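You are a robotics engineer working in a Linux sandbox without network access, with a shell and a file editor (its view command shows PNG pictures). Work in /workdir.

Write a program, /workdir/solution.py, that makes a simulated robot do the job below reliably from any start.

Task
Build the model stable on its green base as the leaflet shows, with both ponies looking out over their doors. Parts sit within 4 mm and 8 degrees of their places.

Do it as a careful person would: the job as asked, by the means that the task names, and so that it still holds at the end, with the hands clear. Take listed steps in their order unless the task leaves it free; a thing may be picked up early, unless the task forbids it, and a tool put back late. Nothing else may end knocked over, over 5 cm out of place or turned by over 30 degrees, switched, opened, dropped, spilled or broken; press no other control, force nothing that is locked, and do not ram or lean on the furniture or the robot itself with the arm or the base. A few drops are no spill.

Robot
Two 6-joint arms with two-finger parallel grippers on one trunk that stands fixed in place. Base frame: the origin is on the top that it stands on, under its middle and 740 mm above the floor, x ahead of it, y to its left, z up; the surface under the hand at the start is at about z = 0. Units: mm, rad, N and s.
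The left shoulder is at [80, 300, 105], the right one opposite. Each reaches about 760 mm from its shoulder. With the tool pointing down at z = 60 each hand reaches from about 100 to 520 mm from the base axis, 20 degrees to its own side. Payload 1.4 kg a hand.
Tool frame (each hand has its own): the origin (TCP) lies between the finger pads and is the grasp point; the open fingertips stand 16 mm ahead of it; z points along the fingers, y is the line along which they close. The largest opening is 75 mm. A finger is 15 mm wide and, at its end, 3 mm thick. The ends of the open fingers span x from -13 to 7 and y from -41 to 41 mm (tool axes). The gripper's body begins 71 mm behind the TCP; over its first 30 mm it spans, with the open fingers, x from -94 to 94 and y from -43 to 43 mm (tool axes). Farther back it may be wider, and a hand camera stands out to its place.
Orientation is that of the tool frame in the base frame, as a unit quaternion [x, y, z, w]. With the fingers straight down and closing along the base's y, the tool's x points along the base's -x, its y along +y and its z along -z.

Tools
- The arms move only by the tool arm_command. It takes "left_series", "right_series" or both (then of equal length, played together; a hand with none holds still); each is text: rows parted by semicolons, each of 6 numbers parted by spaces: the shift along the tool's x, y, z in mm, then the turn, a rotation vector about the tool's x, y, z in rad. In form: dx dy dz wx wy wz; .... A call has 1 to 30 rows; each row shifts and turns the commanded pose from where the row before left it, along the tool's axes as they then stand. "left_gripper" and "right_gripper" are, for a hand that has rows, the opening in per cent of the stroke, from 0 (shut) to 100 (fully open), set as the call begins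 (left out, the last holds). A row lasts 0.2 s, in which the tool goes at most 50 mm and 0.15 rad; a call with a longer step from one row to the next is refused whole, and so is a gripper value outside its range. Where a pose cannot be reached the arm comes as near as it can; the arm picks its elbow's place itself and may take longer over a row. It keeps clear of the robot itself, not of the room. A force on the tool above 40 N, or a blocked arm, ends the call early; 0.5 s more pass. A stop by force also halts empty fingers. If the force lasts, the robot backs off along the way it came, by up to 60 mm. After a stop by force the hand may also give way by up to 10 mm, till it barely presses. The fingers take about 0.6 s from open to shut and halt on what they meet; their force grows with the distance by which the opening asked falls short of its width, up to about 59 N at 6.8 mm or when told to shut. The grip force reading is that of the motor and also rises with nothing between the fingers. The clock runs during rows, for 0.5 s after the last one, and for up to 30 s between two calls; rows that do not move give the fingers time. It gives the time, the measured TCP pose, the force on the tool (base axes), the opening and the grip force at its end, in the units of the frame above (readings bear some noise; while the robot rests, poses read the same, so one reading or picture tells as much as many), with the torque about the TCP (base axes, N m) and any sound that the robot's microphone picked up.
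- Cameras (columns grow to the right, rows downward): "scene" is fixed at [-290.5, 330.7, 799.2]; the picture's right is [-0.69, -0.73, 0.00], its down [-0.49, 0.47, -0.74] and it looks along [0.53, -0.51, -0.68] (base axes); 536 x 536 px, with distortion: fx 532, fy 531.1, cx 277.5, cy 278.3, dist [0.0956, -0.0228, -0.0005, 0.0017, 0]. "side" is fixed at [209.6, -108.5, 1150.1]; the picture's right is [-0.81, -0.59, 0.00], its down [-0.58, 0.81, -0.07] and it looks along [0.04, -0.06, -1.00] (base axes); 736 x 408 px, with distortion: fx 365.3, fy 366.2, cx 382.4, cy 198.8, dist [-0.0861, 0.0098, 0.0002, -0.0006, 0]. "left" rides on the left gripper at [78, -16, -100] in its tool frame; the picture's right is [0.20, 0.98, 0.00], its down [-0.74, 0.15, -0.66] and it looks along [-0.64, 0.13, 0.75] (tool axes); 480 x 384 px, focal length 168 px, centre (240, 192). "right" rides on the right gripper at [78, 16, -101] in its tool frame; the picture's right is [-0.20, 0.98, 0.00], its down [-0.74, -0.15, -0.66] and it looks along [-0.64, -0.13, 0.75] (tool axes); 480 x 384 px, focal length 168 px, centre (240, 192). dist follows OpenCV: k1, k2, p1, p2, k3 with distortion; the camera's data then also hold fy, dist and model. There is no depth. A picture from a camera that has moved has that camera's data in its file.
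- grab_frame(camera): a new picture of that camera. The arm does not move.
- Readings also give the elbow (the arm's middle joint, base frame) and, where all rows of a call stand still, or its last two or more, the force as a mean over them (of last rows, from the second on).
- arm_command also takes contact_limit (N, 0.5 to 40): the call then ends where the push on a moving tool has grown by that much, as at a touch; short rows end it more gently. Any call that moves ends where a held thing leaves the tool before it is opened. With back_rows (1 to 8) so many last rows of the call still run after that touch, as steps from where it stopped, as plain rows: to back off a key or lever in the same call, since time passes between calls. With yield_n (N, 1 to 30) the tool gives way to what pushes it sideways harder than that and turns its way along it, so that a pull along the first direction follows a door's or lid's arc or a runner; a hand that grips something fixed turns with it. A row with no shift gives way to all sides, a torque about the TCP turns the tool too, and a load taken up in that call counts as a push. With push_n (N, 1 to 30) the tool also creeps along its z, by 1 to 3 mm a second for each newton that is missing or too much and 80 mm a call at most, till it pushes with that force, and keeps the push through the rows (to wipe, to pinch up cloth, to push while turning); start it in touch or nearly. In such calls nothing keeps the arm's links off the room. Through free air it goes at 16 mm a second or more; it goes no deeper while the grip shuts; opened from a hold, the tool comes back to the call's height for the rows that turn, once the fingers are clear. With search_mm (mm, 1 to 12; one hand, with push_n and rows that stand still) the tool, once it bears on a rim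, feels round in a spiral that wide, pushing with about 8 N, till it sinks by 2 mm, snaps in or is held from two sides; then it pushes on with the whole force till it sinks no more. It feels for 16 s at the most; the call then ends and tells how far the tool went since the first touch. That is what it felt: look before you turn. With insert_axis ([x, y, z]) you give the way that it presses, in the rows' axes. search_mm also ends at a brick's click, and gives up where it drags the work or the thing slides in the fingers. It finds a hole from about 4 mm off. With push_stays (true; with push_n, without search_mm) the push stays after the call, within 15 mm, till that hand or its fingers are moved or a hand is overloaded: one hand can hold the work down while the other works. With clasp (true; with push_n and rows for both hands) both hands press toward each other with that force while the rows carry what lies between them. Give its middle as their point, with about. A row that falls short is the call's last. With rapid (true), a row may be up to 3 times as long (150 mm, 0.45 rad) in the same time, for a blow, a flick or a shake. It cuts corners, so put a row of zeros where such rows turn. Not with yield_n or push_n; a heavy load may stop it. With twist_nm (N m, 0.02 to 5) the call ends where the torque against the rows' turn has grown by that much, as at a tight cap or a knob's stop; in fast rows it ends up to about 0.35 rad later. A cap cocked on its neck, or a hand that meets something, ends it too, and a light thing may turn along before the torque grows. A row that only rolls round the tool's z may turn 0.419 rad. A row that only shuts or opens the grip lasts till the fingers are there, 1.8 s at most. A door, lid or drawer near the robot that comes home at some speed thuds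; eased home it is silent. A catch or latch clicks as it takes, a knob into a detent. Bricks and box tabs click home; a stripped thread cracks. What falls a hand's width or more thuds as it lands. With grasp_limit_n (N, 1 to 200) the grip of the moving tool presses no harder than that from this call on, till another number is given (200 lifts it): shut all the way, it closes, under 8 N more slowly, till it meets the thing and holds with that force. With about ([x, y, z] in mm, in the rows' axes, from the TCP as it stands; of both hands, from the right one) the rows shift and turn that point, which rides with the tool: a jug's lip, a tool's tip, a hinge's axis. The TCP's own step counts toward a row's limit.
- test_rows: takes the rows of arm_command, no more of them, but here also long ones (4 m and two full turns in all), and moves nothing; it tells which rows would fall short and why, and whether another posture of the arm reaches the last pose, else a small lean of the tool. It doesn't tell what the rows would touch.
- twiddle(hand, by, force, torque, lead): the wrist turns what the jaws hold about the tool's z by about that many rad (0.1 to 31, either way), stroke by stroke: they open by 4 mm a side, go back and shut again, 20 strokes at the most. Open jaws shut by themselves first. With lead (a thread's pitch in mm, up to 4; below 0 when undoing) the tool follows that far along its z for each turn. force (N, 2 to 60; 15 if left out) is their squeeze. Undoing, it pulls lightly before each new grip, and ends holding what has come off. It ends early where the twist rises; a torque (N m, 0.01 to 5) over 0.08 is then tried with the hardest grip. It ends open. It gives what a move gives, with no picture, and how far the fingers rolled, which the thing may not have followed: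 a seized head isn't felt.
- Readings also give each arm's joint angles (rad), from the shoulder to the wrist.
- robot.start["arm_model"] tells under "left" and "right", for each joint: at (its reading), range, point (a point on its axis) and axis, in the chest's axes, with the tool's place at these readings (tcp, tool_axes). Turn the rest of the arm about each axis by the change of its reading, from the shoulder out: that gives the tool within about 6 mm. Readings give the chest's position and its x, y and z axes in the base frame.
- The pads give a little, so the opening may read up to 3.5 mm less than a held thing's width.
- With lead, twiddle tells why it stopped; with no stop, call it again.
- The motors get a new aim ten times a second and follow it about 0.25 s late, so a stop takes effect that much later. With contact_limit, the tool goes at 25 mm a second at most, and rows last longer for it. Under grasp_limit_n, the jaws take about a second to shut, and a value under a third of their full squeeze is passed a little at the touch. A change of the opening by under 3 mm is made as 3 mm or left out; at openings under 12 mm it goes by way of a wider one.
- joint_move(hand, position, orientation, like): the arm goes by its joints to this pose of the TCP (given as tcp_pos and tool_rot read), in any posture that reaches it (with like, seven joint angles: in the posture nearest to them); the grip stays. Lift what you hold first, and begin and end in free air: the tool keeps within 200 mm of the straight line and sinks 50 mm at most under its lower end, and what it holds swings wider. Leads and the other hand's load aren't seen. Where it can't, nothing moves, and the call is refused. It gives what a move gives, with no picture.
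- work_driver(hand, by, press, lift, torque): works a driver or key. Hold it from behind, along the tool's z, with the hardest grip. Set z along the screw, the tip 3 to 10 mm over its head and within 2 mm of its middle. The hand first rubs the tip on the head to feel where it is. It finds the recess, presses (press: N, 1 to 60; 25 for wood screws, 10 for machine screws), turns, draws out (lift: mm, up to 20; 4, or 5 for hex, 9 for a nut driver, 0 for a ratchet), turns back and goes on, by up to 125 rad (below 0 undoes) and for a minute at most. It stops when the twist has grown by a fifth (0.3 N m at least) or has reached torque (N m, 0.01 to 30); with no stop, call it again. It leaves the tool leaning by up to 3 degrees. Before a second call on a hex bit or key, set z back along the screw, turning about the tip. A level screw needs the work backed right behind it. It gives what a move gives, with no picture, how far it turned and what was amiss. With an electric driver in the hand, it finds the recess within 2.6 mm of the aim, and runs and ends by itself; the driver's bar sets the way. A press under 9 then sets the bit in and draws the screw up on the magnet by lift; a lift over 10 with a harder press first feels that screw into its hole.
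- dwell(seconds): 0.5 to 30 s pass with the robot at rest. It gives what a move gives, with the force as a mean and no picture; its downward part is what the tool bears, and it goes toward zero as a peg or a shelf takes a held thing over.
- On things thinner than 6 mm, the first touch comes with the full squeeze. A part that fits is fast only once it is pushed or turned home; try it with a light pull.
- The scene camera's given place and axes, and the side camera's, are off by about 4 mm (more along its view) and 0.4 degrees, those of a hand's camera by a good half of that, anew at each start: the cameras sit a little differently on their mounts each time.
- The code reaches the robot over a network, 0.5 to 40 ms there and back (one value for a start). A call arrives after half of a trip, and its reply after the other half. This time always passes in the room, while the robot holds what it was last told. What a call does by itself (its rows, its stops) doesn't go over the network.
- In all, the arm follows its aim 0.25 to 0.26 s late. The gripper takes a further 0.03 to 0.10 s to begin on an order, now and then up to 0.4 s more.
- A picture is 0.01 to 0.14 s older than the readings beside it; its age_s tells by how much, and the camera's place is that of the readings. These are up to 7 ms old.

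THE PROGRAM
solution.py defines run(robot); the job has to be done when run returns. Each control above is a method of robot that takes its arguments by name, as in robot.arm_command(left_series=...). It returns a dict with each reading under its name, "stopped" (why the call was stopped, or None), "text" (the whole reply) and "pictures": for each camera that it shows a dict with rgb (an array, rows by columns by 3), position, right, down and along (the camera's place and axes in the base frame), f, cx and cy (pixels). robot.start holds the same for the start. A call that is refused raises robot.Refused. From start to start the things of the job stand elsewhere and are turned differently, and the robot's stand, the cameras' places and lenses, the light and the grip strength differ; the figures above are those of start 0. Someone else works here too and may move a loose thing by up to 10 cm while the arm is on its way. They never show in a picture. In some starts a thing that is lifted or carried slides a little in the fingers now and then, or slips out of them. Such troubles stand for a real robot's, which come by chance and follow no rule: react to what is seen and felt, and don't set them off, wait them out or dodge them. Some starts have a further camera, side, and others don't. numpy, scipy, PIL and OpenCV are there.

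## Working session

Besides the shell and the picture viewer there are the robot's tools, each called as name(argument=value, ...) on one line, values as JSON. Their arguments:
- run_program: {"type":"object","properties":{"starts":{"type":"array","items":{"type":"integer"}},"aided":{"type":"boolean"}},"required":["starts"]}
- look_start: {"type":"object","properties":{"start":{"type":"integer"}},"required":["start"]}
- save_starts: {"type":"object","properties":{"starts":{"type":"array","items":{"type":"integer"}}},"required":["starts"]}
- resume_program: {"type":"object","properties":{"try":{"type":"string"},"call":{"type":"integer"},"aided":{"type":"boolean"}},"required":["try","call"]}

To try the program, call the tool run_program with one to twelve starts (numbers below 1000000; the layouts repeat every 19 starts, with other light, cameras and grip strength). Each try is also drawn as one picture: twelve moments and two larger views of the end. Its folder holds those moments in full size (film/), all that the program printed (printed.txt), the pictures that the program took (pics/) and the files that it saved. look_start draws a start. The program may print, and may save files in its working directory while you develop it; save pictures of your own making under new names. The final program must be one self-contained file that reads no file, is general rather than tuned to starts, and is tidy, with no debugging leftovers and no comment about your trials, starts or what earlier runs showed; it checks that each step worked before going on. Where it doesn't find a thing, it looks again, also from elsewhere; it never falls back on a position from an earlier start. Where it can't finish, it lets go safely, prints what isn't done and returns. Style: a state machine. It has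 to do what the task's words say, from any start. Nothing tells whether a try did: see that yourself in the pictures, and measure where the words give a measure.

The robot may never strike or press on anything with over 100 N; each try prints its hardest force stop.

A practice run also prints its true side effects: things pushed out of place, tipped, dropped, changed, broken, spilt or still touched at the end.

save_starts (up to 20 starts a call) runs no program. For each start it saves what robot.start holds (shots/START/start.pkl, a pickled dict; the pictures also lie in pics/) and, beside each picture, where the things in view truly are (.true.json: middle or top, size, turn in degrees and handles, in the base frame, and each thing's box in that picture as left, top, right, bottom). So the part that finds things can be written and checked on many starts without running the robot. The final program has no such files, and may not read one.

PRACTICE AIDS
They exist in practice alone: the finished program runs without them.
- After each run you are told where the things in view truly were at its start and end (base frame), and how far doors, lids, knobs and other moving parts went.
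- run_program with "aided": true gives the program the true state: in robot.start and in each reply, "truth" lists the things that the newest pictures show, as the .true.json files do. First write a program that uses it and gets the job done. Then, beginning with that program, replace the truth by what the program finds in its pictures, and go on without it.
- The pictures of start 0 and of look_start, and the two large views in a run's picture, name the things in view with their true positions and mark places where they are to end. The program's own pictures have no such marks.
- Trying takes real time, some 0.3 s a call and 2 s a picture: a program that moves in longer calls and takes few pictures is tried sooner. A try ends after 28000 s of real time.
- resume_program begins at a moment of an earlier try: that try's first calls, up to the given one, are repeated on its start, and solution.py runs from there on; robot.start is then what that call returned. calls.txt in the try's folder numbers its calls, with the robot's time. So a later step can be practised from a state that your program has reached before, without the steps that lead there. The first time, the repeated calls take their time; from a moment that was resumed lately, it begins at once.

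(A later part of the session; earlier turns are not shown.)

```bash
cd /workdir; cat src/40_space.py src/70_plan.py; cat dev/h.py dev/v.py dev/fake.py; cat r; cat build.py
```

```text
# ---------------------------------------------------------------- free space

def beads(a, b, radius, count):
    """Balls (x, y, z, radius) along a line."""
    return np.column_stack([np.linspace(a, b, count), np.full(count, radius)])


def camera_mount(side):
    sign = SIDES[side]
    axes = np.array([(0.203 * sign, 0.979, 0), (-0.738, 0.153 * sign, -0.657), (-0.643, 0.133 * sign, 0.754)]).T
    return pose(Rotation.from_matrix(axes).as_matrix(), (78, -16 * sign, -100.5))


def finger_balls():
    """Balls that fill the finger on the side of +y, with its pad at y = 0."""
    balls = []
    for z in (14.5, 9, 3, -4, -12, -21, -31, -42, -54):
        front, back, inner, outer = (np.interp(-z, -FINGER[:, 0], FINGER[:, k]) for k in range(1, 5))
        radius = (outer - inner) / 2
        ends = (front + 1 - radius, inner + radius, z), (back + min(radius, 4), inner + radius, z)
        balls.append(beads(*ends, radius, 2 + int((front - back) / (4 * radius + 2))))
    return np.vstack(balls + [beads((-2, 15, -66), (-80, 15, -66), 12, 5)])


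def gripper_balls(side):
    """Balls that fill the gripper's body and the camera, in the tool's frame."""
    lens = camera_mount(side)[:3, 3] + (7, 0, -8)
    rails = [beads((x, -36, -86), (x, 36, -86), 15, 5) for x in (-5, -30, -55, -80)]
    return np.vstack(rails + [beads((-44, 0, -115), (-44, 0, -175), 38, 3), beads((-10, 0, -135), lens, 10, 7),
                              [(*lens, 21)]])


FINGER_BALLS = finger_balls()
GRIPPER_BALLS = {side: gripper_balls(side) for side in SIDES}
LINK_BALLS = {1: beads((0, 0, 130), (0, 0, UPPER_ARM), 45, 4), 2: beads((-60, 0, 50), FOREARM, 42, 5),
              3: beads((0, 0, WRIST), (-65, 0, WRIST), 40, 3)}


def outline_balls(shape):
    """Points on the edges of a shape's solids."""
    points = []
    for T, half in shape.solids:
        for k, signs in itertools.product(range(3), itertools.product((-1, 1), repeat=2)):
            ends = np.array([np.insert(signs, k, end) for end in (-1, 1)]) * half
            points.append(beads(*apply(T, ends), 0, 2 + int(half[k] / 7)))
    return np.vstack(points)


def moved_balls(T, balls):
    return np.column_stack([apply(T, balls[:, :3]), balls[:, 3]])


def hand_balls(side, opening):
    finger = FINGER_BALLS + (0, opening / 2, 0, 0)
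    return np.vstack([finger, finger * (1, -1, 1, 1), GRIPPER_BALLS[side]])


def arm_balls(shoulder, q, hand):
    """The balls of an arm in this posture; hand holds those that ride with the tool."""
    frames = links(shoulder, q)
    return np.vstack([moved_balls(frames[6], hand)] + [moved_balls(frames[k], LINK_BALLS[k]) for k in LINK_BALLS])


TABLE_SOLID = shift(z=-500), (3000, 3000, 500)
LIMBS = {link: Shape().box(low, high, "unknown").done() for link, low, high in (
    (1, (-42, -42, 0), (42, 42, UPPER_ARM + 42)), (2, (-100, -42, 0), (0, 42, FOREARM[2] + 40)),
    (3, (-95, -40, 0), (40, 40, WRIST + 40)), (6, (-100, -50, -190), (18, 50, -64)))}


def trunk_shape():
    """The robot's mast with its foot, and the shoulders on their plates."""
    shape = Shape().box((-46, -46, 0), (46, 46, 75), "unknown").box((-30, -25, 75), (25, 25, 650), "unknown")
    for x, y, z in SHOULDERS.values():
        shape.box((x - 40, y - 40, 0), (x + 40, y + 40, z), "unknown")
        shape.box((x - 40, y - 100, 0), (x + 40, y + 100, 5), "unknown")
    return shape.done()


class Space:
    """Boxes to keep clear of."""

    def __init__(self, solids):
        self.solids = solids
        backs = np.array([inverse(T) for T, _ in solids], np.float32)
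        self.turns = backs[:, :3, :3].transpose(1, 0, 2).reshape(-1, 3)
        self.shifts = backs[:, :3, 3].T[:, :, None]
        self.halves = np.array([half for _, half in solids], np.float32).T[:, :, None]

    def with_solids(self, solids):
        return Space(self.solids + solids)

    def gaps(self, balls):
        """How far each ball is from the nearest box."""
        local = (self.turns @ balls[:, :3].T.astype(np.float32)).reshape(3, -1, len(balls)) + self.shifts
        beyond = abs(local) - self.halves
        outside = np.sqrt(np.sum(np.maximum(beyond, 0) ** 2, 0)) + np.minimum(beyond.max(0), 0)
        return outside.min(0) - balls[:, 3]

    def gap(self, balls):
        return float(self.gaps(balls).min())


def way_out(shoulder, T, hand, space, clear=14.0):
    """The nearest pose clear of everything that the hand can go to in a straight line without turning, or None."""
    level = np.cross(T[:3, 1], UP)
    ways = np.array([-T[:3, 2], UP, UP + level, UP - level, level, -level])
    ways, least = list(ways / norm(ways, axis=1, keepdims=True)), None
    for length in range(0, 150, 10):
        for way in ways.copy():
            there = pose(p=length * way) @ T
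            q = solve(shoulder, there, 0.03)
            gap = -np.inf if q is None else space.gap(arm_balls(shoulder, q, hand))
            least = min(gap - 0.7, 4) if least is None else least
            if gap > clear:
                return there
            if not gap > least:
                ways = [other for other in ways if other is not way]
    return None


JOINT_REACH = np.array([500.0, 500.0, 450.0, 340.0, 280.0, 130.0])


def joint_distance(a, b):
    return norm((a - b) * JOINT_REACH, axis=-1)


def find_way(start, goal, gap, random, margin=25.0):
    """Postures that lead from start to goal with gap(q) above a margin, which may narrow near the ends; or None."""
    ends = [(q, min(margin, gap(q) - 2)) for q in (start, goal)]

    def spare(q):
        return gap(q) - min([margin] + [least + 0.08 * joint_distance(q, end) for end, least in ends])

    def advance(a, b):
        """The farthest posture toward b that can be reached from a, and whether that is b."""
        length, gone, reached = joint_distance(a, b), 0.0, a
        while True:
            q = a + (b - a) * min(gone / max(length, 1e-9), 1)
            room = spare(q)
            if room < 0:
                return reached, False
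            if gone >= length:
                return b, True
            reached, gone = q, gone + max(6.0, 0.8 * room)

    def grow(tree, target):
        nearest = min(tree, key=lambda way: joint_distance(way[-1], target))
        reached, arrived = advance(nearest[-1], target)
        if arrived or joint_distance(reached, nearest[-1]) > 10:
            tree.append(nearest + [reached])
        return arrived

    def shorten(way):
        for _ in range(25 * (len(way) > 2)):
            i, j = sorted(random.choice(len(way) - 1, 2, replace=False))
            a, b = (way[k] + (way[k + 1] - way[k]) * random.random() for k in (i, j))
            if advance(a, b)[1]:
                way = way[:i + 1] + [a, b] + way[j + 1:]
        return way

    if advance(start, goal)[1]:
        return [start, goal]
    trees = [[start]], [[goal]]
    for turn in range(400):
        mine, other = trees[turn % 2], trees[1 - turn % 2]
        middle = start + (goal - start) * random.random() + np.array([0, -0.15, -0.15, 0, 0, 0])
        target = np.clip(middle + random.normal(size=6) * min(0.15 + turn / 300, 0.7), JOINT_LOW + 0.05, JOINT_HIGH - 0.05)
        grow(mine, target)
        if grow(other, mine[-1][-1]):
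            return shorten(trees[0][-1] + trees[1][-1][-2::-1])
    return None
# ---------------------------------------------------------------- choosing arms, grips and resting places

class Move:
    """One arm takes a thing by a grip and sets it into a seat, turned about the vertical by some angle."""

    def __init__(self, arm, thing, grip, seat, turn, cost):
        self.arm, self.thing, self.grip, self.seat, self.turn, self.cost = arm, thing, grip, seat, turn, cost


class Planner:
    """Plans for one thing in the room as it is now."""
    RELAY_COST = 4.0

    def __init__(self, room, thing):
        self.room, self.thing, self.kind = room, thing, thing.kind
        self.spaces = {arm: room.space(arm, *room.family(thing), alone=True) for arm in room.arms}

    def awkwardness(self, arm, grip, room_to_open, poses):
        """Grows as the hand nears a joint's limit or an obstacle with the thing at these poses."""
        hand, cost = hand_balls(arm.side, grip.width + 2 * room_to_open), 0.0
        for T in poses:
            q = solve(arm.tool.shoulder, T @ grip.pose, 0.04)
            if q is None:
                return np.inf
            gaps = self.spaces[arm].gaps(arm_balls(arm.tool.shoulder, q, hand))
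            fingers, rest = gaps[:2 * len(FINGER_BALLS)].min(), gaps[2 * len(FINGER_BALLS):].min()
            if fingers < 1 or rest < 4:
                return np.inf
            cost = max(cost, 0.12 / slack(q) + 4 / fingers + 8 / rest)
        return cost

    def taking(self, arm, grip, world, depth):
        return self.awkwardness(arm, grip, self.kind.room, [world, shift(z=depth + 8) @ world])

    def setting(self, arm, grip, world, depth):
        far = norm(world[:2, 3] - arm.tool.shoulder[:2]) / 400
        lifts = [depth + (6 if depth > 50 else 14), depth / 2, 0]
        return far ** 2 + self.awkwardness(arm, grip, RELEASE, [shift(z=z) @ world for z in lifts])

    def way_in(self, arm, grip, world, room_to_open):
        """The pose from which the open hand can go straight to a grip on the thing at this pose, or None."""
        space = self.spaces[arm].with_solids([(world @ T, half) for T, half in self.thing.shape.solids])
        return way_out(arm.tool.shoulder, world @ grip.pose, hand_balls(arm.side, grip.width + 2 * room_to_open), space)

    def best_move(self, arms, world, depth, seat, limit=np.inf):
        """The best move from a pose into a seat, or None."""
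        moves, turns = [], 2 * np.pi * np.arange(self.kind.turns) / self.kind.turns
        for arm, grip in itertools.product(arms, self.kind.grips):
            cost = grip.cost + self.taking(arm, grip, world, depth)
            if cost < limit:
                moves += [Move(arm, self.thing, grip, seat, turn,
                               cost + self.setting(arm, grip, seat.world @ rot_z(turn), seat.depth)) for turn in turns]
        for move in sorted(moves, key=lambda move: move.cost):
            if (move.cost < limit and self.way_in(move.arm, move.grip, world, self.kind.room) is not None
                    and self.way_in(move.arm, move.grip, seat.world @ rot_z(move.turn), RELEASE) is not None):
                return move
        return None

    def resting_places(self, seat):
        """Free seats of the racks and, for what can stand there, free places on the table within both arms' reach."""
        room, random = self.room, self.room.estimate.random
        taken = [thing.seat for thing in room.things]
        places = [other for other in room.rack_seats if other.kind.grips is self.kind.grips or
                  {other.kind, self.kind} <= {WALL, DIVIDER, DOOR}]
        places = [Seat(self.kind, other.parent, other.local, other.depth) for other in places
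                  if not any(mine and mine.local is other.local for mine in taken)]
        if self.kind is VANE:
            hole = next(other for other in room.rack_seats if other.kind is VANE)
            places = [Seat(VANE, hole.parent, hole.local @ rot_z(a * DEG), hole.depth) for a in range(0, 360, 15)]
        if self.kind in (ROOF, TROUGH, *PONIES):
            balls, space, count = outline_balls(self.thing.shape), room.space(None, self.thing, table=False), 0
            for _ in range(600):
                part = random.random()
                spot = part * self.thing.world[:2, 3] + (1 - part) * seat.world[:2, 3] + random.normal(size=2) * 80
                world = flat(*spot, random.uniform(-np.pi, np.pi))
                if count < 30 and 150 < spot[0] < 500 and space.gap(moved_balls(world, balls)) > 20:
                    places.append(Seat(self.kind, None, world, 0))
                    count += 1
        return places

    def next_move(self, seat):
        """The move that brings the thing into a seat, or else to a place from which it can be brought there."""
        arms, thing = self.room.arms, self.thing
        depth = thing.seat.depth if thing.seat else 0
        best = self.best_move(arms, thing.world, depth, seat)
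        limit = np.inf if best is None else best.cost - self.RELAY_COST
        if limit > 4:
            for place in self.resting_places(seat):
                second = self.best_move(arms, place.world, place.depth, seat, limit)
                first = second and self.best_move(arms, thing.world, depth, place, 2 * (limit - second.cost))
                if first:
                    best, limit = first, second.cost + first.cost / 2
        return best


def building_ease(room, arm, base):
    """How far from their limits the joints can stay when the tall panels are fed into a base at this pose."""
    grips = [grip for grip in WALL_GRIPS if grip.cost < 0.3]

    def ease(seat, grip):
        postures = [solve(arm.tool.shoulder, base @ shift(z=z) @ seat.local @ grip.pose, -1) for z in (0, seat.depth + 6)]
        return -1 if any(q is None for q in postures) else min(map(slack, postures))

    return min(max(ease(seat, grip) for grip in grips) for step in room.steps for seat in step if seat.kind in (WALL, DIVIDER))


def base_move(room):
    """The move that slides the base to where one arm can build on it with ease, or None if it is as well left alone."""
    base, planner, random = room.base, Planner(room, room.base), room.estimate.random
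    arm = room.nearest_arm(base)
    balls, space = outline_balls(base.shape), room.space(None, *room.family(base), table=False)
    least = min(10, space.gap(moved_balls(base.world, balls)) - 1)

    def cost(world):
        distance, angle = apart(base.world, world)
        crowding = 12 / max(space.gap(moved_balls(world, balls)), 1)
        return 25 * max(0, 0.2 - building_ease(room, arm, world)) + distance / 150 + angle / 3 + crowding

    best, limit = None, cost(base.world) - 0.3
    for turn in range(1500):
        centre, width = (best.seat.world, 0.2) if best and turn > 700 else (base.world, 1.0)
        step = random.uniform(-1, 1, 3) * (150, 150, 1) * width * random.random() ** 0.5
        world = shift(*step[:2]) @ centre @ rot_z(step[2])
        way = line(base.world, world, 15, 0.1)
        if all(space.gap(moved_balls(T, balls)) > least for T in way[::-1]) and cost(world) < limit:
            grips = [grip for grip in BASE.grips if planner.awkwardness(arm, grip, BASE.room, [base.world] + way) < 4
                     and all(planner.way_in(arm, grip, T, BASE.room) is not None for T in (base.world, world))]
            if grips:
                best = Move(arm, base, min(grips, key=lambda grip: grip.cost), Seat(BASE, None, world, 0), 0, 0)
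                limit = cost(world)
    return best
# development harness: logging, checkpoints
import sys,os,pickle,time,glob
sys.path.insert(0,'/workdir/dev');sys.path.insert(0,'/workdir/tmp')
from lib import *
import lib
np.set_printoptions(precision=1,suppress=True,linewidth=170)
def d6(T): return untwist(T)*[1,1,1,1/DEG,1/DEG,1/DEG]
def xyh(T): return np.r_[T[:2,3],heading(T)/DEG]
def fmt(a):
    if isinstance(a,Frame): return a.name
    if isinstance(a,np.ndarray) and a.shape==(4,4): return '['+' '.join('%.1f'%v for v in d6(a))+']'
    if isinstance(a,np.ndarray): return '['+' '.join('%.1f'%v for v in a.ravel())+']'
    if isinstance(a,float): return '%.2f'%a
    return str(a)
def note(self,*a):
    with open('log.txt','a') as f: f.write('%d %s\n'%(getattr(self,'calls',0),' '.join(map(fmt,a))))
Room.note=note
_call=Room.call
def call(self,control,**a):
    r=_call(self,control,**a);self.calls=getattr(self,'calls',0)+1
    if r.get('stopped') or 'out of reach' in r.get('text',''): self.note('STOP',r['stopped'],' '.join(l for l in r['text'].split('\n') if not l.startswith(('left_','right_','time','chest')))[:250])
    t=r.get('text','')
    for l in t.split('\n'):
        if 'sound' in l.lower() or 'heard' in l.lower(): self.note('SOUND',l[:150])
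    return r
Room.call=call
def dump(R,name,*more):
    rb=R.robot;R.robot=None;pickle.dump((R,)+more,open(name,'wb'));R.robot=rb
_shoot=Room.shoot
def shoot(R,arm,*a):
    shot=_shoot(R,arm,*a);os.makedirs('st',exist_ok=True);dump(R,'st/%04d.pkl'%R.calls,shot.arm,shot.view.rgb.astype('u1'),shot.view.focal,shot.view.centre,shot.subject)
    return shot
Room.shoot=shoot
def look(self,*a):
    R=self.room;shot=R.shoot(self,*a);s=R.observe(shot)
    if not shot.fitted: R.note('UNFITTED')
    return s
Arm.look=look
def drive(robot,resume=None,until=None):
    """runs the job with a checkpoint before each state; resume=(run dir, call)"""
    if robot.start['time']>0:
        resume=[f for f in glob.glob('/workdir/runs/*_start%s/ck*_%.1f.pkl'%(os.getcwd().split('start')[-1],robot.start['time'])) if os.getcwd() not in f]
        R,job,name=pickle.load(open(sorted(resume)[-1],'rb'));R.robot=robot;state=getattr(job,name)
    else: job=Job(robot);state=job.survey
    def hook(state):
        R=job.room;dump(R,'ck%d_%.1f.pkl'%(getattr(R,'calls',0),R.reply['time']),job,state.__name__);R.note('>',state.__name__)
        if until and until(job,state.__name__): raise SystemExit
    job.hook=hook
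    try:
        while state:
            del job.hook;hook(state);job.hook=None
            state=job.step(state) if hasattr(job,'step') else state()
    except SystemExit: pass
    except Exception:
        import traceback;job.room.note('CRASH',traceback.format_exc()[-700:])
    return job
def placed(job): return sum(t.parent is job.room.base for t in job.room.things)
# offline viewing of saved looks
import sys,os
os.environ.setdefault('OPENBLAS_NUM_THREADS','1')
sys.path.insert(0,'/workdir/dev');sys.path.insert(0,'/workdir/tmp')
from h import *
from mont import mont
Room.note=lambda s,*a:print(*map(fmt,a))
def run_dir(r): return r if '/' in str(r) else sorted(glob.glob('/workdir/runs/%s*'%r))[0]
def looks(r): return sorted(int(os.path.basename(f)[:4]) for f in glob.glob(run_dir(r)+'/st/*.pkl'))
def load(r,k,fit=True):
    R,arm,rgb,f,c,*sub=pickle.load(open(run_dir(r)+'/st/%04d.pkl'%k,'rb'))
    shot=Shot(arm,View(dict(rgb=rgb,f=f,cx=c[0]+.5,cy=c[1]+.5)),R.reply,*sub)
    if fit: shot.support=R.observe(shot)
    return R,shot
def overlay(R,shot,sc=2,crop=None,label='',wire=(),dots=True,at=None,size=100):
    arm,view=shot.arm,shot.view;R.read(shot.reply)
    if at is not None:
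        u,v=view.project(apply(inverse(arm.camera.world),at));w,h=(size,size) if np.isscalar(size) else size
        crop=(int(np.clip(u-w/2,0,480-w)),int(np.clip(v-h/2,0,384-h)),w,h)
    x,y,w,h=crop or (0,0,480,270)
    im=cv2.resize(view.rgb[y:y+h,x:x+w,::-1].astype('u1'),None,fx=sc,fy=sc,interpolation=cv2.INTER_CUBIC)
    P=lambda uv:tuple(np.round(((uv-(x,y)+.5)*sc-.5)*8).astype(int).tolist())
    if dots:
      edges=R.estimate.expected_edges(view,arm.camera,R.known()+arm.fingers,[R.table,arm.limbs[-1]]+R.robot_parts(arm))
      if len(edges.item):
        edges.scan(2);off,q=edges.locate(np.zeros(len(edges.item)),1.5)
        for uv,o,g in zip(view.project(edges.points),off,q):
            cv2.circle(im,P(uv),7,(255,0,255) if abs(o)<1 and g>.25 else (255,255,0),-1,cv2.LINE_AA,3)
    for f in wire:
        E=apply(inverse(arm.camera.world)@f.world,f.shape.edges)
        for a,b in E[(E[:,:,2]>10).all(1)]: cv2.line(im,P(view.project(a)),P(view.project(b)),(0,0,255),1,cv2.LINE_AA,3)
    cv2.putText(im,str(label),(5,20),0,.6,(255,0,0),2);return im
def kind(R,k): return [t for t in R.things if t.kind.name==k]
def rectify(shot,T,x0,x1,z0,z1,sc=6,grid=10,label=''):
    """picture on the x-z plane of T"""
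    X,Z=np.meshgrid(np.arange(x0,x1,1/sc),np.arange(z1,z0,-1/sc))
    uv=shot.view.project(apply(inverse(shot.arm.camera.world)@T,np.dstack([X,0*X,Z]))).astype('f4')
    im=cv2.remap(shot.view.rgb[...,::-1].astype('u1'),uv,None,cv2.INTER_CUBIC).copy()
    for x in range(int(np.ceil(x0/grid))*grid,x1,grid):
        for z in range(int(np.ceil(z0/grid))*grid,z1,grid): cv2.drawMarker(im,(int((x-x0)*sc),int((z1-z)*sc)),(255,0,0),0,5)
        cv2.putText(im,str(x),(int((x-x0)*sc)-8,im.shape[0]-3),0,.35,(255,0,0))
    for z in range(int(np.ceil(z0/grid))*grid,z1,grid): cv2.putText(im,str(z),(0,int((z1-z)*sc)+3),0,.35,(255,0,0))
    cv2.putText(im,str(label),(25,15),0,.5,(0,0,255),1);return im
import functools
@functools.cache
def raw(r,k):
    R,arm,rgb,f,c=pickle.load(open(run_dir(r)+'/st/%04d.pkl'%k,'rb'))[:5]
    return arm.side,R.reply,View(dict(rgb=rgb,f=f,cx=c[0]+.5,cy=c[1]+.5))
def replay(R,r,ks):
    for k in ks:
        side,reply,view=raw(r,k);R.reply=reply;shot=Shot(R.arms[side=='right'],view,reply);shot.support=R.observe(shot);shot.k=k
        yield shot
def fit_score(R,shot,thing):
    arm=shot.arm;known=R.known()+arm.fingers
    e=R.estimate.expected_edges(shot.view,arm.camera,known,[R.table,arm.limbs[-1]]);e.scan(3);off,q=e.locate(np.zeros(len(e.item)),2.5)
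    m=(e.item==known.index(thing));return np.array([(np.clip(2*q[m],0,1)*np.exp(-off[m]**2/.5)).sum(),m.sum()])
# kinematic smoke test: perfect sight, joints with a dead band, no contact
import sys,os
os.environ.setdefault('OPENBLAS_NUM_THREADS','1')
sys.path.insert(0,'/workdir/dev')
import h,lib,json,collections
from h import *
from off import fake
L=json.load(open('/workdir/tmp/layouts.json'))
class Refused(Exception): pass
class Fake:
    Refused=Refused
    def __init__(s,n):
        s.start={k:v for k,v in pickle.load(open('/workdir/shots/%d/start.pkl'%n,'rb')).items() if k!='pictures'}
        s.r=dict(s.start,stopped=None,text='');s.q={a:read_angles(s.r,a) for a in SIDES};s.T={a:read_pose(s.r,a) for a in SIDES};s.rng=np.random.default_rng(n);s.rows=0;s.pics=0;s.worst=[]
    def arm_command(s,**k):
        for a in SIDES:
            if a+'_series' not in k: continue
            op=s.r[a+'_opening'];text='';A=s.job.room.arms[a=='right'];mv=s.job.move
            if a+'_gripper' in k: op=k[a+'_gripper']*.75 or (s.width-1)
            sp=s.job.room.space(A,A.held);hand=A.balls(False)
            for row in k[a+'_series'].split(';'):
                d=np.array(row.split(),float);assert norm(d[:3])<=50 and norm(d[3:])<=.15;s.rows+=1
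                s.T[a]=s.T[a]@twist(d);q=solve(SHOULDERS[a],s.T[a])
                if q is None: text='out of reach';continue
                band=.007+.002*s.rng.normal(size=6);e=q-s.q[a];s.q[a]=np.where(abs(e)>band,q-np.sign(e)*band,s.q[a])
                g=sp.gaps(arm_balls(SHOULDERS[a],s.q[a],hand));nf=2*len(FINGER_BALLS)
                if g[nf:].min()<0 or (g[:nf].min()<(0 if op>s.width else -4) and s.width not in (57.6,7.6)): b=arm_balls(SHOULDERS[a],s.q[a],hand)[g.argmin()];s.job.room.note('TOUCH',float(g[:nf].min()),float(g[nf:].min()),b)
            s.r=fake(s.r,a,s.q[a],op);T=forward(SHOULDERS[a],s.q[a]);s.r[a+'_tcp_pos']=T[:3,3];s.r[a+'_tool_rot']=Rotation.from_matrix(T[:3,:3]).as_quat();s.r['text']=text
        return s.r
    width=0
_m=Insertion.measure
def measure(s,label,look=True):
    m=_m(s,label,look)
    if label in('push','righted'): m[[0,1,3]]=0
    return m
Insertion.measure=measure
def go(n,verbose=False):
    rb=Fake(n);log=[]
    Room.note=lambda s,*a:log.append('%d %s'%(getattr(s,'calls',0),' '.join(map(fmt,a))))
    def shoot(R,arm,*a): rb.pics+=1;return Shot(arm,None,R.reply)
    def observe(R,shot): shot.fitted=True;return collections.defaultdict(lambda:(100,100))
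    def find(R,t,shots): t.local=flat(*np.array(L[str(n)][t.name])*[1,1,DEG]);R.lost.discard(t);return True
    Room.shoot,Room.observe,Room.find=shoot,observe,find;h.dump=lambda *a:0
    if not hasattr(lib,'_take'): lib._take=lib.take
    def take(arm,thing,grip,*a): rb.width=grip.width;return lib._take(arm,thing,grip,*a)
    lib.take=take
    for name,f in getattr(h,'FAKE',{}).items(): setattr(lib,name,f)
    job=rb.job=Job(rb);state=job.survey;t0=time.time()
    try:
        while state: state=job.step(state) if hasattr(job,'step') else state()
    except Exception:
        import traceback;log.append('CRASH '+' '.join(traceback.format_exc()[-330:].replace('^','').replace('~','').split()))
    open('/workdir/tmp/fake%d.txt'%n,'w').write('\n'.join(log))
    bad=[l for l in log if any(w in l for w in ('CRASH','TOUCH','STOP','TROUBLE'))]
    print(n,'placed',placed(job),'calls',job.room.calls,'pics',rb.pics,'rows',rb.rows,'retries',sum('RETRY' in l for l in log),'%.0fs'%(time.time()-t0),len(bad),bad[:2],bad[-1] if len(bad)>2 else '',flush=True)
if __name__=='__main__':
    for n in ([n for n in range(19) if n!=15] if sys.argv[1]=='all' else map(int,sys.argv[1].split(','))): go(n)
#!/bin/bash
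cd /workdir; rm -f tmp/m.png; PYTHONPATH=/workdir/dev:/workdir/tmp:$PYTHONPATH OPENBLAS_NUM_THREADS=1 python "$@"
import glob
parts=[open(f).read().strip('\n') for f in sorted(glob.glob('/workdir/src/[0-9]*.py'))]
open('/workdir/dev/lib.py','w').write('\n\n\n'.join(parts)+'\n')
```

```bash
cd /workdir; cat src/35_finding.py; cat solution.py; python build.py; ls runs; ls runs/020_start2 | head -50
```

```text
# ---------------------------------------------------------------- finding things by their colours

# Colours that tell things apart: chroma, brightness, the spread of that brightness, and the paints that show them.
COLOURS = (((0.72, 0.12), 4.8, 0.40, ("table", "rack", "rack side")),
           ((0.22, 0.93), 4.6, 0.40, ("grass", "green top")),
           ((1.45, -1.2), 4.3, 0.45, ("red", "red top")),
           ((-0.1, 0.00), 4.4, 0.28, ("slate",)),
           ((0.08, 0.02), 5.1, 0.28, ("white", "grey coat")),
           ((-0.85, 0.05), 5.0, 0.30, ("water",)),
           ((0.90, 0.45), 4.9, 0.25, ("straw",)),
           ((1.55, 0.25), 4.6, 0.35, ("gold",)),
           ((1.35, -0.45), 4.2, 0.35, ("brown coat",)))
COLOUR = {PAINT[paint]: index for index, colour in enumerate(COLOURS) for paint in colour[3]}
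COLOUR[PAINT["paper"]] = len(COLOURS)  # White with a print of any colour.


def colour_evidence(view):
    """For each colour and pixel, from 1 if it shows that colour to -1 if it shows another."""
    rgb = cv2.GaussianBlur(view.rgb, (3, 3), 0.7)
    wood = np.all(abs(tone(rgb) - TONES[PAINT["table"]]) < (0.35, 0.15, 0.7), -1)
    _, patches = cv2.connectedComponents(cv2.erode(wood.astype(np.uint8), np.ones((7, 7))))
    wood = (patches > 0) & (np.bincount(patches.ravel())[patches] > 1500)
    if wood.any():
        rgb *= np.array(PAINTS["table"]) / np.median(rgb[wood], 0)
    tones, likeness = tone(rgb), []
    for chroma, brightness, spread, _ in COLOURS:
        vivid, angle = norm(chroma), np.arctan2(chroma[1], chroma[0])
        miss = (tones - (*chroma, brightness)) @ rot_z(angle)[:3, :3] / (0.13 + 0.14 * vivid, 0.08 + 0.05 * vivid, spread)
        likeness.append((1 + np.sum(miss ** 2, -1) / 8) ** -5.5)
    likeness = np.array(likeness, np.float32)
    likeness[0] *= 2
    shares = likeness / (likeness.sum(0) + 0.001)
    wood, white = shares[COLOUR[PAINT["table"]]], shares[COLOUR[PAINT["white"]]]
    evidence = [-white, *(2 * shares[1:] - 1), white - wood]  # Wood is everywhere, so it speaks for nothing.
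    return np.array([0.5 * (plane + cv2.dilate(plane, np.ones((3, 3)))) for plane in evidence])


def over_table(view, camera):
    """The pixels that look at the table."""
    rays = view.rays(np.dstack(np.meshgrid(*map(np.arange, view.size)))) @ camera[:3, :3].T
    ahead = camera[0, 3] - camera[2, 3] * rays[..., 0] / np.minimum(rays[..., 2], -1e-6)
    return (rays[..., 2] < 0) & (ahead > 0) & (ahead < 720)


def covered(view, items):
    """The pixels at which these shapes would show, with a margin."""
    rows, columns = np.mgrid[1:view.size[1]:3, 1:view.size[0]:3]
    seen = Render(view, items).cast(np.column_stack([columns.ravel(), rows.ravel()]))[0] >= 0
    return cv2.dilate(cv2.resize(seen.reshape(rows.shape).astype(np.uint8), tuple(view.size)), np.ones((5, 5))) > 0


class Looks:
    """Points of the telling colours on some shapes, and from which sides each of them is seen."""
    BEARINGS, HEIGHTS = 16, 4

    def __init__(self, items, view, random):
        telling = [(shape, T) for shape, T in items if shape.telling]
        dots = []
        for shape, T in telling:
            places, normals, paints = shape.dots(max(200 // len(telling), 70), random)
            dots.append((apply(T, places), normals @ T[:3, :3].T, paints))
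        self.places, self.normals, paints = (np.concatenate(values) for values in zip(*dots))
        self.colours = np.array([COLOUR[paint] for paint in paints])
        areas = np.bincount(self.colours, norm(self.normals, axis=1))
        self.paints = set(paints)
        self.weights = np.sqrt(areas.max() / np.maximum(areas, 1))  # A small patch of another colour tells much.
        self.normals *= self.weights[self.colours, None]
        self.radius = norm(self.places[:, :2], axis=1).mean()
        self.seen = np.zeros((self.HEIGHTS, self.BEARINGS, len(paints)), bool)
        for height, bearing in np.ndindex(self.seen.shape[:2]):
            back = inverse(rot_z(2 * np.pi * bearing / self.BEARINGS) @ rot_y(0.35 * (height + 0.5))
                           @ shift(z=600) @ rot_x(np.pi))
            points = apply(back, self.places)
            _, found, planes = Render(view, [(shape, back @ T) for shape, T in items]).cast(view.project(points))
            self.seen[height, bearing] = (found == paints) & (np.sum(planes * points, 1) < 1.01)

    def seen_from(self, ways, yaws):
        """Which points are seen from these directions, when the shapes are turned by these angles."""
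        bearings = np.rint((np.arctan2(ways[:, 1], ways[:, 0]) - yaws) * self.BEARINGS / (2 * np.pi)).astype(int)
        heights = (np.arctan2(norm(ways[:, :2], axis=1), ways[:, 2]) / 0.35).astype(int)
        return self.seen[np.minimum(heights, self.HEIGHTS - 1), bearings % self.BEARINGS]


class Search:
    """Seeks a thing that rests on the table in one picture."""
    NEAREST, FARTHEST = 60.0, 700.0

    def __init__(self, view, camera, evidence, looks, random):
        self.view, self.camera, self.evidence, self.looks, self.random = view, camera, evidence, looks, random

    def guesses(self, count):
        """Random places (x, y, yaw) that put a point of the thing onto a pixel of its colour."""
        guesses, camera, looks = [np.zeros((0, 3))], self.camera, self.looks
        for colour in np.unique(looks.colours):
            rows, columns = np.nonzero(cv2.blur(self.evidence[colour], (3, 3)) > 0.3)
            if len(rows) > 8:
                share = min(int(count * np.mean(looks.colours == colour)), 20 * len(rows))
                chosen, yaw = self.random.integers(len(rows), size=share), self.random.uniform(-np.pi, np.pi, share)
                dot = self.random.choice(looks.places[looks.colours == colour], share)
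                rays = self.view.rays(np.column_stack([columns[chosen], rows[chosen]])) @ camera[:3, :3].T
                way = rays * (dot[:, 2:] - camera[2, 3]) / np.minimum(rays[:, 2:], -1e-6)
                middle = (way + camera[:3, 3]) @ (1, 1j, 0) - np.exp(1j * yaw) * (dot @ (1, 1j, 0))
                guesses.append(np.column_stack([middle.real, middle.imag, yaw])[norm(way, axis=1) < self.FARTHEST])
        guesses = np.vstack(guesses)
        return guesses[guesses[:, 0] > 0]

    def scores(self, guesses):
        """For each guess, about how many pixels the thing would explain, less those that speak against it."""
        view, looks, back = self.view, self.looks, inverse(self.camera)
        turns = back[:3, :3] @ Rotation.from_rotvec(guesses[:, 2:] * UP).as_matrix()
        points = turns @ looks.places.T + apply(back, guesses * (1, 1, 0))[:, :, None]
        depth = np.maximum(points[:, 2], self.NEAREST)
        areas = np.maximum(-np.sum(turns @ looks.normals.T * points, 1), 0) * view.focal ** 2 / norm(points, axis=1) ** 3
        areas *= looks.seen_from(self.camera[:3, 3] - guesses * (1, 1, 0), guesses[:, 2])
        u, v = (np.rint(points[:, k] / depth * view.focal + view.centre[k]).astype(int) for k in (0, 1))
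        inside = (depth > self.NEAREST) & (u >= 0) & (u < view.size[0]) & (v >= 0) & (v < view.size[1])
        return np.sum(areas * inside * (self.evidence[looks.colours, v * inside, u * inside] - 0.02), 1)

    def score(self, things, camera):
        """The same, pixel by pixel, for things as they are now thought to stand."""
        step = 1 + int(self.looks.radius / 35)
        rows, columns = np.mgrid[:self.view.size[1]:step, :self.view.size[0]:step].reshape(2, -1)
        render = Render(self.view, [(thing.shape, inverse(camera) @ thing.world) for thing in things])
        paints = render.cast(np.column_stack([columns, rows]))[1]
        return step ** 2 * sum(self.looks.weights[COLOUR[paint]] * np.sum(
            self.evidence[COLOUR[paint], rows[paints == paint], columns[paints == paint]]) for paint in self.looks.paints)


def best_places(searches, guesses, count):
    """The few best places (score, x, y, yaw) near these guesses, judged by all searches together."""
    def judge(places):
        return sum(search.scores(places) for search in searches)

    def differ(places, other):
        return (norm(places[:, :2] - other[:2], axis=1) > 0.3 * radius) | (abs(wrap(places[:, 2] - other[2])) > 0.5)

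    radius, random = searches[0].looks.radius, searches[0].random
    scores, results = judge(guesses) if len(guesses) else [], np.zeros((0, 4))
    for _ in range(count):
        if len(guesses):
            first = best = guesses[scores.argmax()]
            for width in (0.5, 0.5, 0.4, 0.4, 0.3, 0.2, 0.1):
                steps = random.normal(size=(50, 3)) * width * (radius, radius, 0.6) * 0.05 ** random.random((50, 3))
                tries = np.vstack([best, best + apply(rot_z(best[2]), steps)])
                values = judge(tries)
                best = tries[values.argmax()]
            if values.max() > 10 and differ(results[:, 1:], best).all():
                results = np.vstack([results, np.r_[values.max(), best]])
            other = differ(guesses, first) & differ(guesses, best)
            guesses, scores = guesses[other], scores[other]
    return results[np.argsort(-results[:, 0])]
import sys; sys.path.insert(0,'/workdir/dev')
from h import *
def run(robot):
    job=drive(robot,until=lambda j,s:s=='choose' and placed(j)>=16)
    job.finish()
002_start0
003_start0
004_start0
005_start0
006_start3
007_start0
007_start3
008_start3
009_start3
010_start4
011_start4
012_start4
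013_start7
014_start0
014_start1
014_start2
014_start3
014_start4
014_start5
014_start6
014_start8
014_start9
015_start10
015_start11
015_start12
015_start13
015_start14
015_start16
015_start17
015_start18
016_start7
016_start9
017_start2
017_start4
018_start2
018_start3
018_start4
019_start2
019_start4
020_start2
020_start4
calls.txt
ck0.pkl
ck117.pkl
ck120.pkl
ck133.pkl
ck144.pkl
ck146.pkl
ck161.pkl
ck178.pkl
ck180.pkl
ck193.pkl
ck212.pkl
ck214.pkl
ck227.pkl
ck227_345.0.pkl
ck34.pkl
ck55.pkl
ck58.pkl
ck71.pkl
ck82.pkl
ck84.pkl
ck99.pkl
film
film.png
log.txt
pics
printed.txt
solution.py
st
```

View /workdir/start0/pics/000_scene.png

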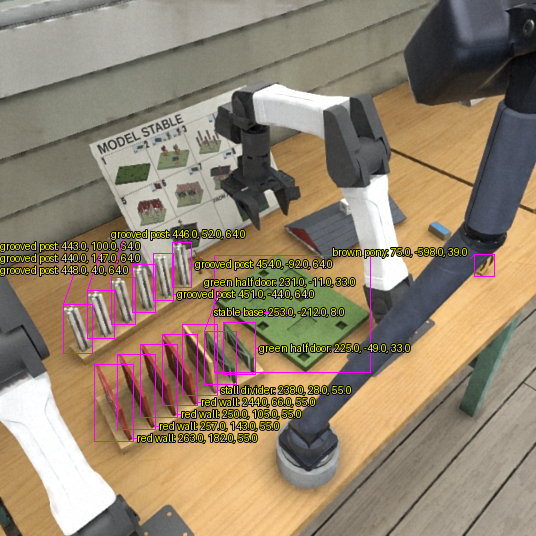

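```bash
cd /workdir; df -h . | tail -1; du -sh runs; tail -30 runs/020_start2/log.txt | cut -c1-200; ls runs/020_start4 | grep _
```

```text
/dev/vda        252G  3.2G   78G   4% /
1.7G	runs
295 hover [3.4 2.5 4.6 1.3] [15.9 -15.9 0.4]
297 dip [2.6 4.3 -0.4 3.0] [16.2 -15.6 0.3]
300 push [-3.3 -4.2 -1.2 -5.7] [16.0 -16.1 -0.4]
300 RETRY
300 failed [-3.3 -4.2 -1.2 -5.7] [16.0 -16.1 -0.4]
302 refit post 0.94 0.93
302 hold [35.7 1.1 68.8 173.3 -1.8 -44.2]
304 hover [4.1 3.9 3.9 2.6] [15.9 -15.9 0.0]
306 dip [3.6 4.3 -1.2 3.0] [15.9 -15.7 0.2]
308 push [-4.4 -5.2 -1.7 -6.6] [15.6 -15.9 -0.1]
308 RETRY
308 failed [-4.4 -5.2 -1.7 -6.6] [15.6 -15.9 -0.1]
310 refit post 0.93 0.93
310 hold [35.7 1.1 68.9 173.3 -1.9 -44.2]
312 hover [3.6 3.4 5.2 2.0] [16.0 -16.2 -0.0]
314 dip [4.4 4.3 -2.0 3.0] [15.9 -15.8 0.0]
316 push [-3.4 -3.9 -1.8 -5.3] [15.8 -15.9 -0.3]
316 RETRY
316 failed [-3.4 -3.9 -1.8 -5.3] [15.8 -15.9 -0.3]
317 CRASH Traceback (most recent call last):
  File "/workdir/dev/h.py", line 51, in drive
    state=job.step(state) if hasattr(job,'step') else state()
                                                      ~~~~~^^
  File "/workdir/dev/lib.py", line 1936, in place
    Insertion(move.arm, move.seat, move.turn).run()
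    ~~~~~~~~~~~~~~~~~~~~~~~~~~~~~~~~~~~~~~~~~~~~~^^
  File "/workdir/dev/lib.py", line 1875, in run
    raise Trouble(f"the {self.thing.name} does not go in")
lib.Trouble: the post does not go in

ck71_124.3.pkl
```

run_program(starts=[2,4])

```text
start 2: the program ran to its end; ended at 921 s after 672 calls; force stops 0; side effects: none; picture: runs/021_start2/film.png
truly, at the start (base frame, mm): stable base middle [320.0, 210.0, 8.0], turned -176.0 degrees; grooved post middle [436.0, 710.0, 64.0], turned -94.0 degrees; grooved post middle [433.0, 662.0, 64.0], turned -94.0 degrees; grooved post middle [429.0, 614.0, 64.0], turned -94.0 degrees; grooved post middle [425.0, 566.0, 64.0], turned -94.0 degrees; grooved post middle [422.0, 518.0, 64.0], turned -94.0 degrees; grooved post middle [418.0, 471.0, 64.0], turned -94.0 degrees; red wall middle [212.0, 676.0, 55.0], turned 12.0 degrees; red wall middle [221.0, 638.0, 55.0], turned 12.0 degrees; red wall middle [229.0, 599.0, 55.0], turned 12.0 degrees; red wall middle [237.0, 561.0, 55.0], turned 12.0 degrees; stall divider middle [245.0, 523.0, 55.0], turned 12.0 degrees; green half door middle [253.0, 485.0, 33.0], turned 12.0 degrees; green half door middle [261.0, 447.0, 33.0], turned 12.0 degrees; brown pony middle [119.0, -109.0, 39.0], turned -122.0 degrees; grey pony middle [112.0, 44.0, 39.0], turned 35.0 degrees
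truly, at the end (base frame, mm): stable base middle [311.0, 226.0, 8.0], turned -159.0 degrees; grooved post middle [198.0, 214.0, 63.0], turned -159.0 degrees; grooved post middle [300.0, 254.0, 63.0], turned -159.0 degrees; grooved post middle [238.0, 111.0, 63.0], turned 111.0 degrees; grooved post middle [341.0, 152.0, 63.0], turned -159.0 degrees; grooved post middle [402.0, 294.0, 63.0], turned -159.0 degrees; grooved post middle [443.0, 192.0, 63.0], turned -159.0 degrees; red wall middle [218.0, 163.0, 66.0], turned -68.0 degrees; red wall middle [288.0, 131.0, 66.0], turned 21.0 degrees; red wall middle [391.0, 171.0, 66.0], turned 21.0 degrees; red wall middle [423.0, 242.0, 66.0], turned -68.0 degrees; stall divider middle [321.0, 202.0, 66.0], turned -68.0 degrees; green half door middle [250.0, 235.0, 44.0], turned 22.0 degrees; green half door middle [351.0, 274.0, 44.0], turned 21.0 degrees; brown pony middle [370.0, 227.0, 51.0], turned 111.0 degrees; grey pony middle [268.0, 187.0, 51.0], turned 111.0 degrees

start 4: the program ran to its end; ended at 935 s after 670 calls; force stops 0; side effects: none; picture: runs/021_start4/film.png
truly, at the start (base frame, mm): stable base middle [282.0, -316.0, 8.0], turned 13.0 degrees; grooved post middle [377.0, 129.0, 64.0], turned -91.0 degrees; grooved post middle [376.0, 81.0, 64.0], turned -91.0 degrees; grooved post middle [375.0, 33.0, 64.0], turned -91.0 degrees; grooved post middle [375.0, -15.0, 64.0], turned -91.0 degrees; grooved post middle [374.0, -63.0, 64.0], turned -91.0 degrees; grooved post middle [373.0, -111.0, 64.0], turned -91.0 degrees; red wall middle [176.0, 81.0, 55.0], turned 22.0 degrees; red wall middle [190.0, 45.0, 55.0], turned 22.0 degrees; red wall middle [205.0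, 9.0, 55.0], turned 22.0 degrees; red wall middle [220.0, -27.0, 55.0], turned 22.0 degrees; stall divider middle [234.0, -63.0, 55.0], turned 22.0 degrees; green half door middle [249.0, -99.0, 33.0], turned 22.0 degrees; green half door middle [264.0, -135.0, 33.0], turned 22.0 degrees; brown pony middle [128.0, -533.0, 39.0], turned -57.0 degrees; grey pony middle [189.0, -669.0, 39.0], turned -105.0 degrees
truly, at the end (base frame, mm): stable base middle [355.0, -357.0, 8.0], turned 40.0 degrees; grooved post middle [219.0, -365.0, 63.0], turned -140.0 degrees; grooved post middle [304.0, -295.0, 63.0], turned -140.0 degrees; grooved post middle [289.0, -450.0, 63.0], turned 130.0 degrees; grooved post middle [374.0, -379.0, 63.0], turned 130.0 degrees; grooved post middle [389.0, -225.0, 63.0], turned -140.0 degrees; grooved post middle [459.0, -310.0, 63.0], turned -140.0 degrees; red wall middle [261.0, -330.0, 66.0], turned 40.0 degrees; red wall middle [253.0, -407.0, 66.0], turned -51.0 degrees; red wall middle [347.0, -259.0, 66.0], turned 39.0 degrees; red wall middle [424.0, -267.0, 66.0], turned -50.0 degrees; stall divider middle [339.0, -337.0, 66.0], turned -50.0 degrees; green half door middle [332.0, -414.0, 44.0], turned 40.0 degrees; green half door middle [417.0, -344.0, 44.0], turned 40.0 degrees; brown pony middle [300.0, -377.0, 51.0], turned -51.0 degrees; grey pony middle [385.0, -307.0, 51.0], turned -50.0 degrees
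```

```bash
cd /workdir; for s in 2 4; do echo == $s; grep -E "=====|RETRY|STOP|SOUND|CRASH|UNFIT|left" runs/021_start$s/log.txt | cut -c1-150; done
```

```text
== 2
56 ===== trough [55.0 -72.0] right False [0.0 0.0 26.0 -0.0 -180.0 -0.0] 2.84
81 left trough [0.2 0.9 -0.0 0.0 -0.0 1.2] 100 72
83 ===== trough [55.0 -72.0] left True [4.5 0.0 25.6 179.3 -0.0 -15.7] 2.59
116 left trough [-0.2 0.2 -0.2 0.1 0.0 0.2] 81 69
119 ===== brown pony [-55.0 25.0] right False [12.1 -0.0 45.6 179.3 -0.0 -15.7] 1.20
143 left brown pony [-1.0 1.0 0.0 0.0 -0.0 -0.3] 38 37
145 ===== brown pony [-55.0 25.0] left True [19.8 -0.0 42.8 177.3 -0.0 -31.3] 1.70
177 left brown pony [-0.6 0.1 0.5 -0.0 0.0 -0.2] 37 36
179 ===== grey pony [55.0 25.0] left True [27.0 -0.0 38.7 173.9 -0.0 -46.6] 1.69
182 UNFITTED
188 UNFITTED
192 UNFITTED
209 left grey pony [-0.7 -0.3 0.8 0.1 -0.1 0.0] 43 41
211 ===== post [-110.0 80.0] left True [38.0 0.0 65.8 173.9 -0.0 -46.6] 2.24
241 left post [-0.3 -0.4 -1.1 -0.6 0.9 0.3] 113 95
243 ===== post [-110.0 -30.0] left True [26.0 0.0 71.4 177.3 -0.0 -31.3] 2.01
273 left post [0.3 0.1 -0.6 -0.1 0.1 -0.6] 138 121
275 ===== post [0.0 80.0] left True [26.0 0.0 71.4 177.3 -0.0 -31.3] 1.94
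305 left post [-0.1 -0.0 -0.5 -0.2 0.5 0.3] 101 92
307 ===== post [110.0 80.0] left True [38.0 0.0 65.8 173.9 -0.0 -46.6] 1.67
338 left post [0.3 0.1 -0.6 0.0 0.7 -0.7] 139 130
341 ===== post [0.0 -30.0] left True [38.0 0.0 65.8 173.9 -0.0 -46.6] 1.76
373 left post [0.0 0.3 -1.0 -0.1 0.4 -0.4] 138 126
376 ===== post [110.0 -30.0] left True [46.8 0.0 59.9 170.2 -0.0 -58.6] 1.97
407 left post [-0.2 -0.1 -1.2 -0.2 0.2 1.1] 170 142
409 ===== divider [0.0 25.0] left True [12.8 0.0 55.7 -0.0 -163.0 -0.0] 2.69
443 left divider [0.0 -0.2 0.1 -0.0 0.0 0.1] 42 28
445 ===== wall [-110.0 25.0] left True [19.5 0.0 53.7 -0.0 -156.0 -0.0] 3.38
482 left wall [0.0 0.0 -0.1 -0.0 -0.1 0.1] 27 20
485 ===== wall [-55.0 80.0] left True [12.8 0.0 55.7 -0.0 -163.0 -0.0] 3.02
522 left wall [0.0 0.1 -0.0 -0.2 0.1 -0.5] 56 38
524 ===== wall [55.0 80.0] left True [12.8 0.0 55.7 -0.0 -163.0 -0.0] 2.89
561 left wall [0.0 0.1 -0.0 -0.3 0.1 -0.3] 52 39
564 ===== wall [110.0 25.0] left True [19.5 0.0 53.7 -0.0 -156.0 -0.0] 1.78
599 left wall [0.0 0.0 0.0 -0.3 -0.0 0.1] 81 54
601 ===== door [-55.0 -30.0] left True [-23.9 0.0 60.1 -0.0 -170.0 -0.0] 5.01
635 left door [-0.0 -0.1 -0.0 0.1 0.0 -0.1] 12 10
637 ===== door [55.0 -30.0] left True [-8.9 0.0 66.5 -0.0 -163.0 -0.0] 4.59
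671 left door [-0.0 0.2 0.0 -0.2 -0.0 0.1] 13 8
== 4
58 ===== trough [55.0 -72.0] right True [8.9 0.0 24.4 -0.0 -160.0 -0.0] 3.29
86 RETRY
102 left trough [0.3 -0.1 -0.1 -0.1 0.5 -0.3] 82 72
104 ===== grey pony [55.0 25.0] right True [12.3 0.0 45.5 -0.0 -160.0 -0.0] 1.63
134 left grey pony [0.6 0.2 0.5 -0.1 0.2 0.0] 34 32
136 ===== brown pony [-55.0 25.0] right True [4.2 0.0 47.0 -0.0 -170.0 -0.0] 1.28
166 left brown pony [0.6 -0.4 0.5 0.1 0.2 -0.4] 31 30
168 ===== post [110.0 -30.0] right True [26.0 0.0 71.4 177.3 -0.0 -31.3] 2.33
204 left post [-0.3 0.4 -0.7 0.0 -0.2 -0.7] 111 94
206 ===== post [110.0 80.0] right True [26.0 0.0 71.4 177.3 -0.0 -31.3] 1.96
236 left post [0.1 -0.5 -0.6 0.2 0.5 0.7] 128 115
240 ===== post [0.0 -30.0] right True [26.0 0.0 71.4 177.3 -0.0 -31.3] 1.98
274 left post [0.0 0.2 -0.6 0.1 0.4 -0.4] 152 125
277 ===== post [-110.0 -30.0] right True [38.0 0.0 65.8 173.9 -0.0 -46.6] 1.77
309 left post [-0.5 0.6 -1.2 0.2 0.4 -1.6] 143 120
312 ===== post [0.0 80.0] right True [38.0 0.0 65.8 173.9 -0.0 -46.6] 1.65
345 left post [-0.0 -0.0 -0.9 0.2 0.8 1.1] 133 107
348 ===== post [-110.0 80.0] right True [46.8 0.0 59.9 170.2 -0.0 -58.6] 1.75
381 left post [0.5 -0.3 -0.4 0.0 0.3 2.2] 154 138
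385 ===== divider [0.0 25.0] right True [24.8 0.0 65.6 -0.0 -156.0 -0.0] 2.72
420 left divider [-0.0 -0.2 -0.1 0.1 0.0 0.2] 41 30
422 ===== wall [110.0 25.0] right True [19.5 0.0 53.7 -0.0 -156.0 -0.0] 3.15
456 left wall [-0.0 -0.2 -0.3 0.3 -0.1 0.1] 79 46
459 ===== wall [55.0 80.0] right True [12.8 0.0 55.7 -0.0 -163.0 -0.0] 2.75
496 left wall [0.0 0.0 -0.1 0.1 -0.1 -0.2] 71 49
499 ===== wall [-110.0 25.0] right True [12.8 0.0 55.7 -0.0 -163.0 -0.0] 2.51
536 left wall [0.0 0.0 0.2 -0.1 0.1 0.2] 50 37
539 ===== wall [-55.0 80.0] right True [12.8 0.0 55.7 -0.0 -163.0 -0.0] 2.16
584 left wall [0.0 -0.0 -0.1 0.0 -0.0 0.1] 65 46
586 ===== door [55.0 -30.0] right True [-8.9 0.0 66.5 -0.0 -163.0 -0.0] 5.43
629 left door [0.0 -0.0 0.0 0.0 0.0 0.0] 19 6
632 ===== door [-55.0 -30.0] right True [-8.9 0.0 66.5 -0.0 -163.0 -0.0] 5.51
669 left door [-0.0 0.1 -0.0 -0.1 0.0 0.2] 18 12
```

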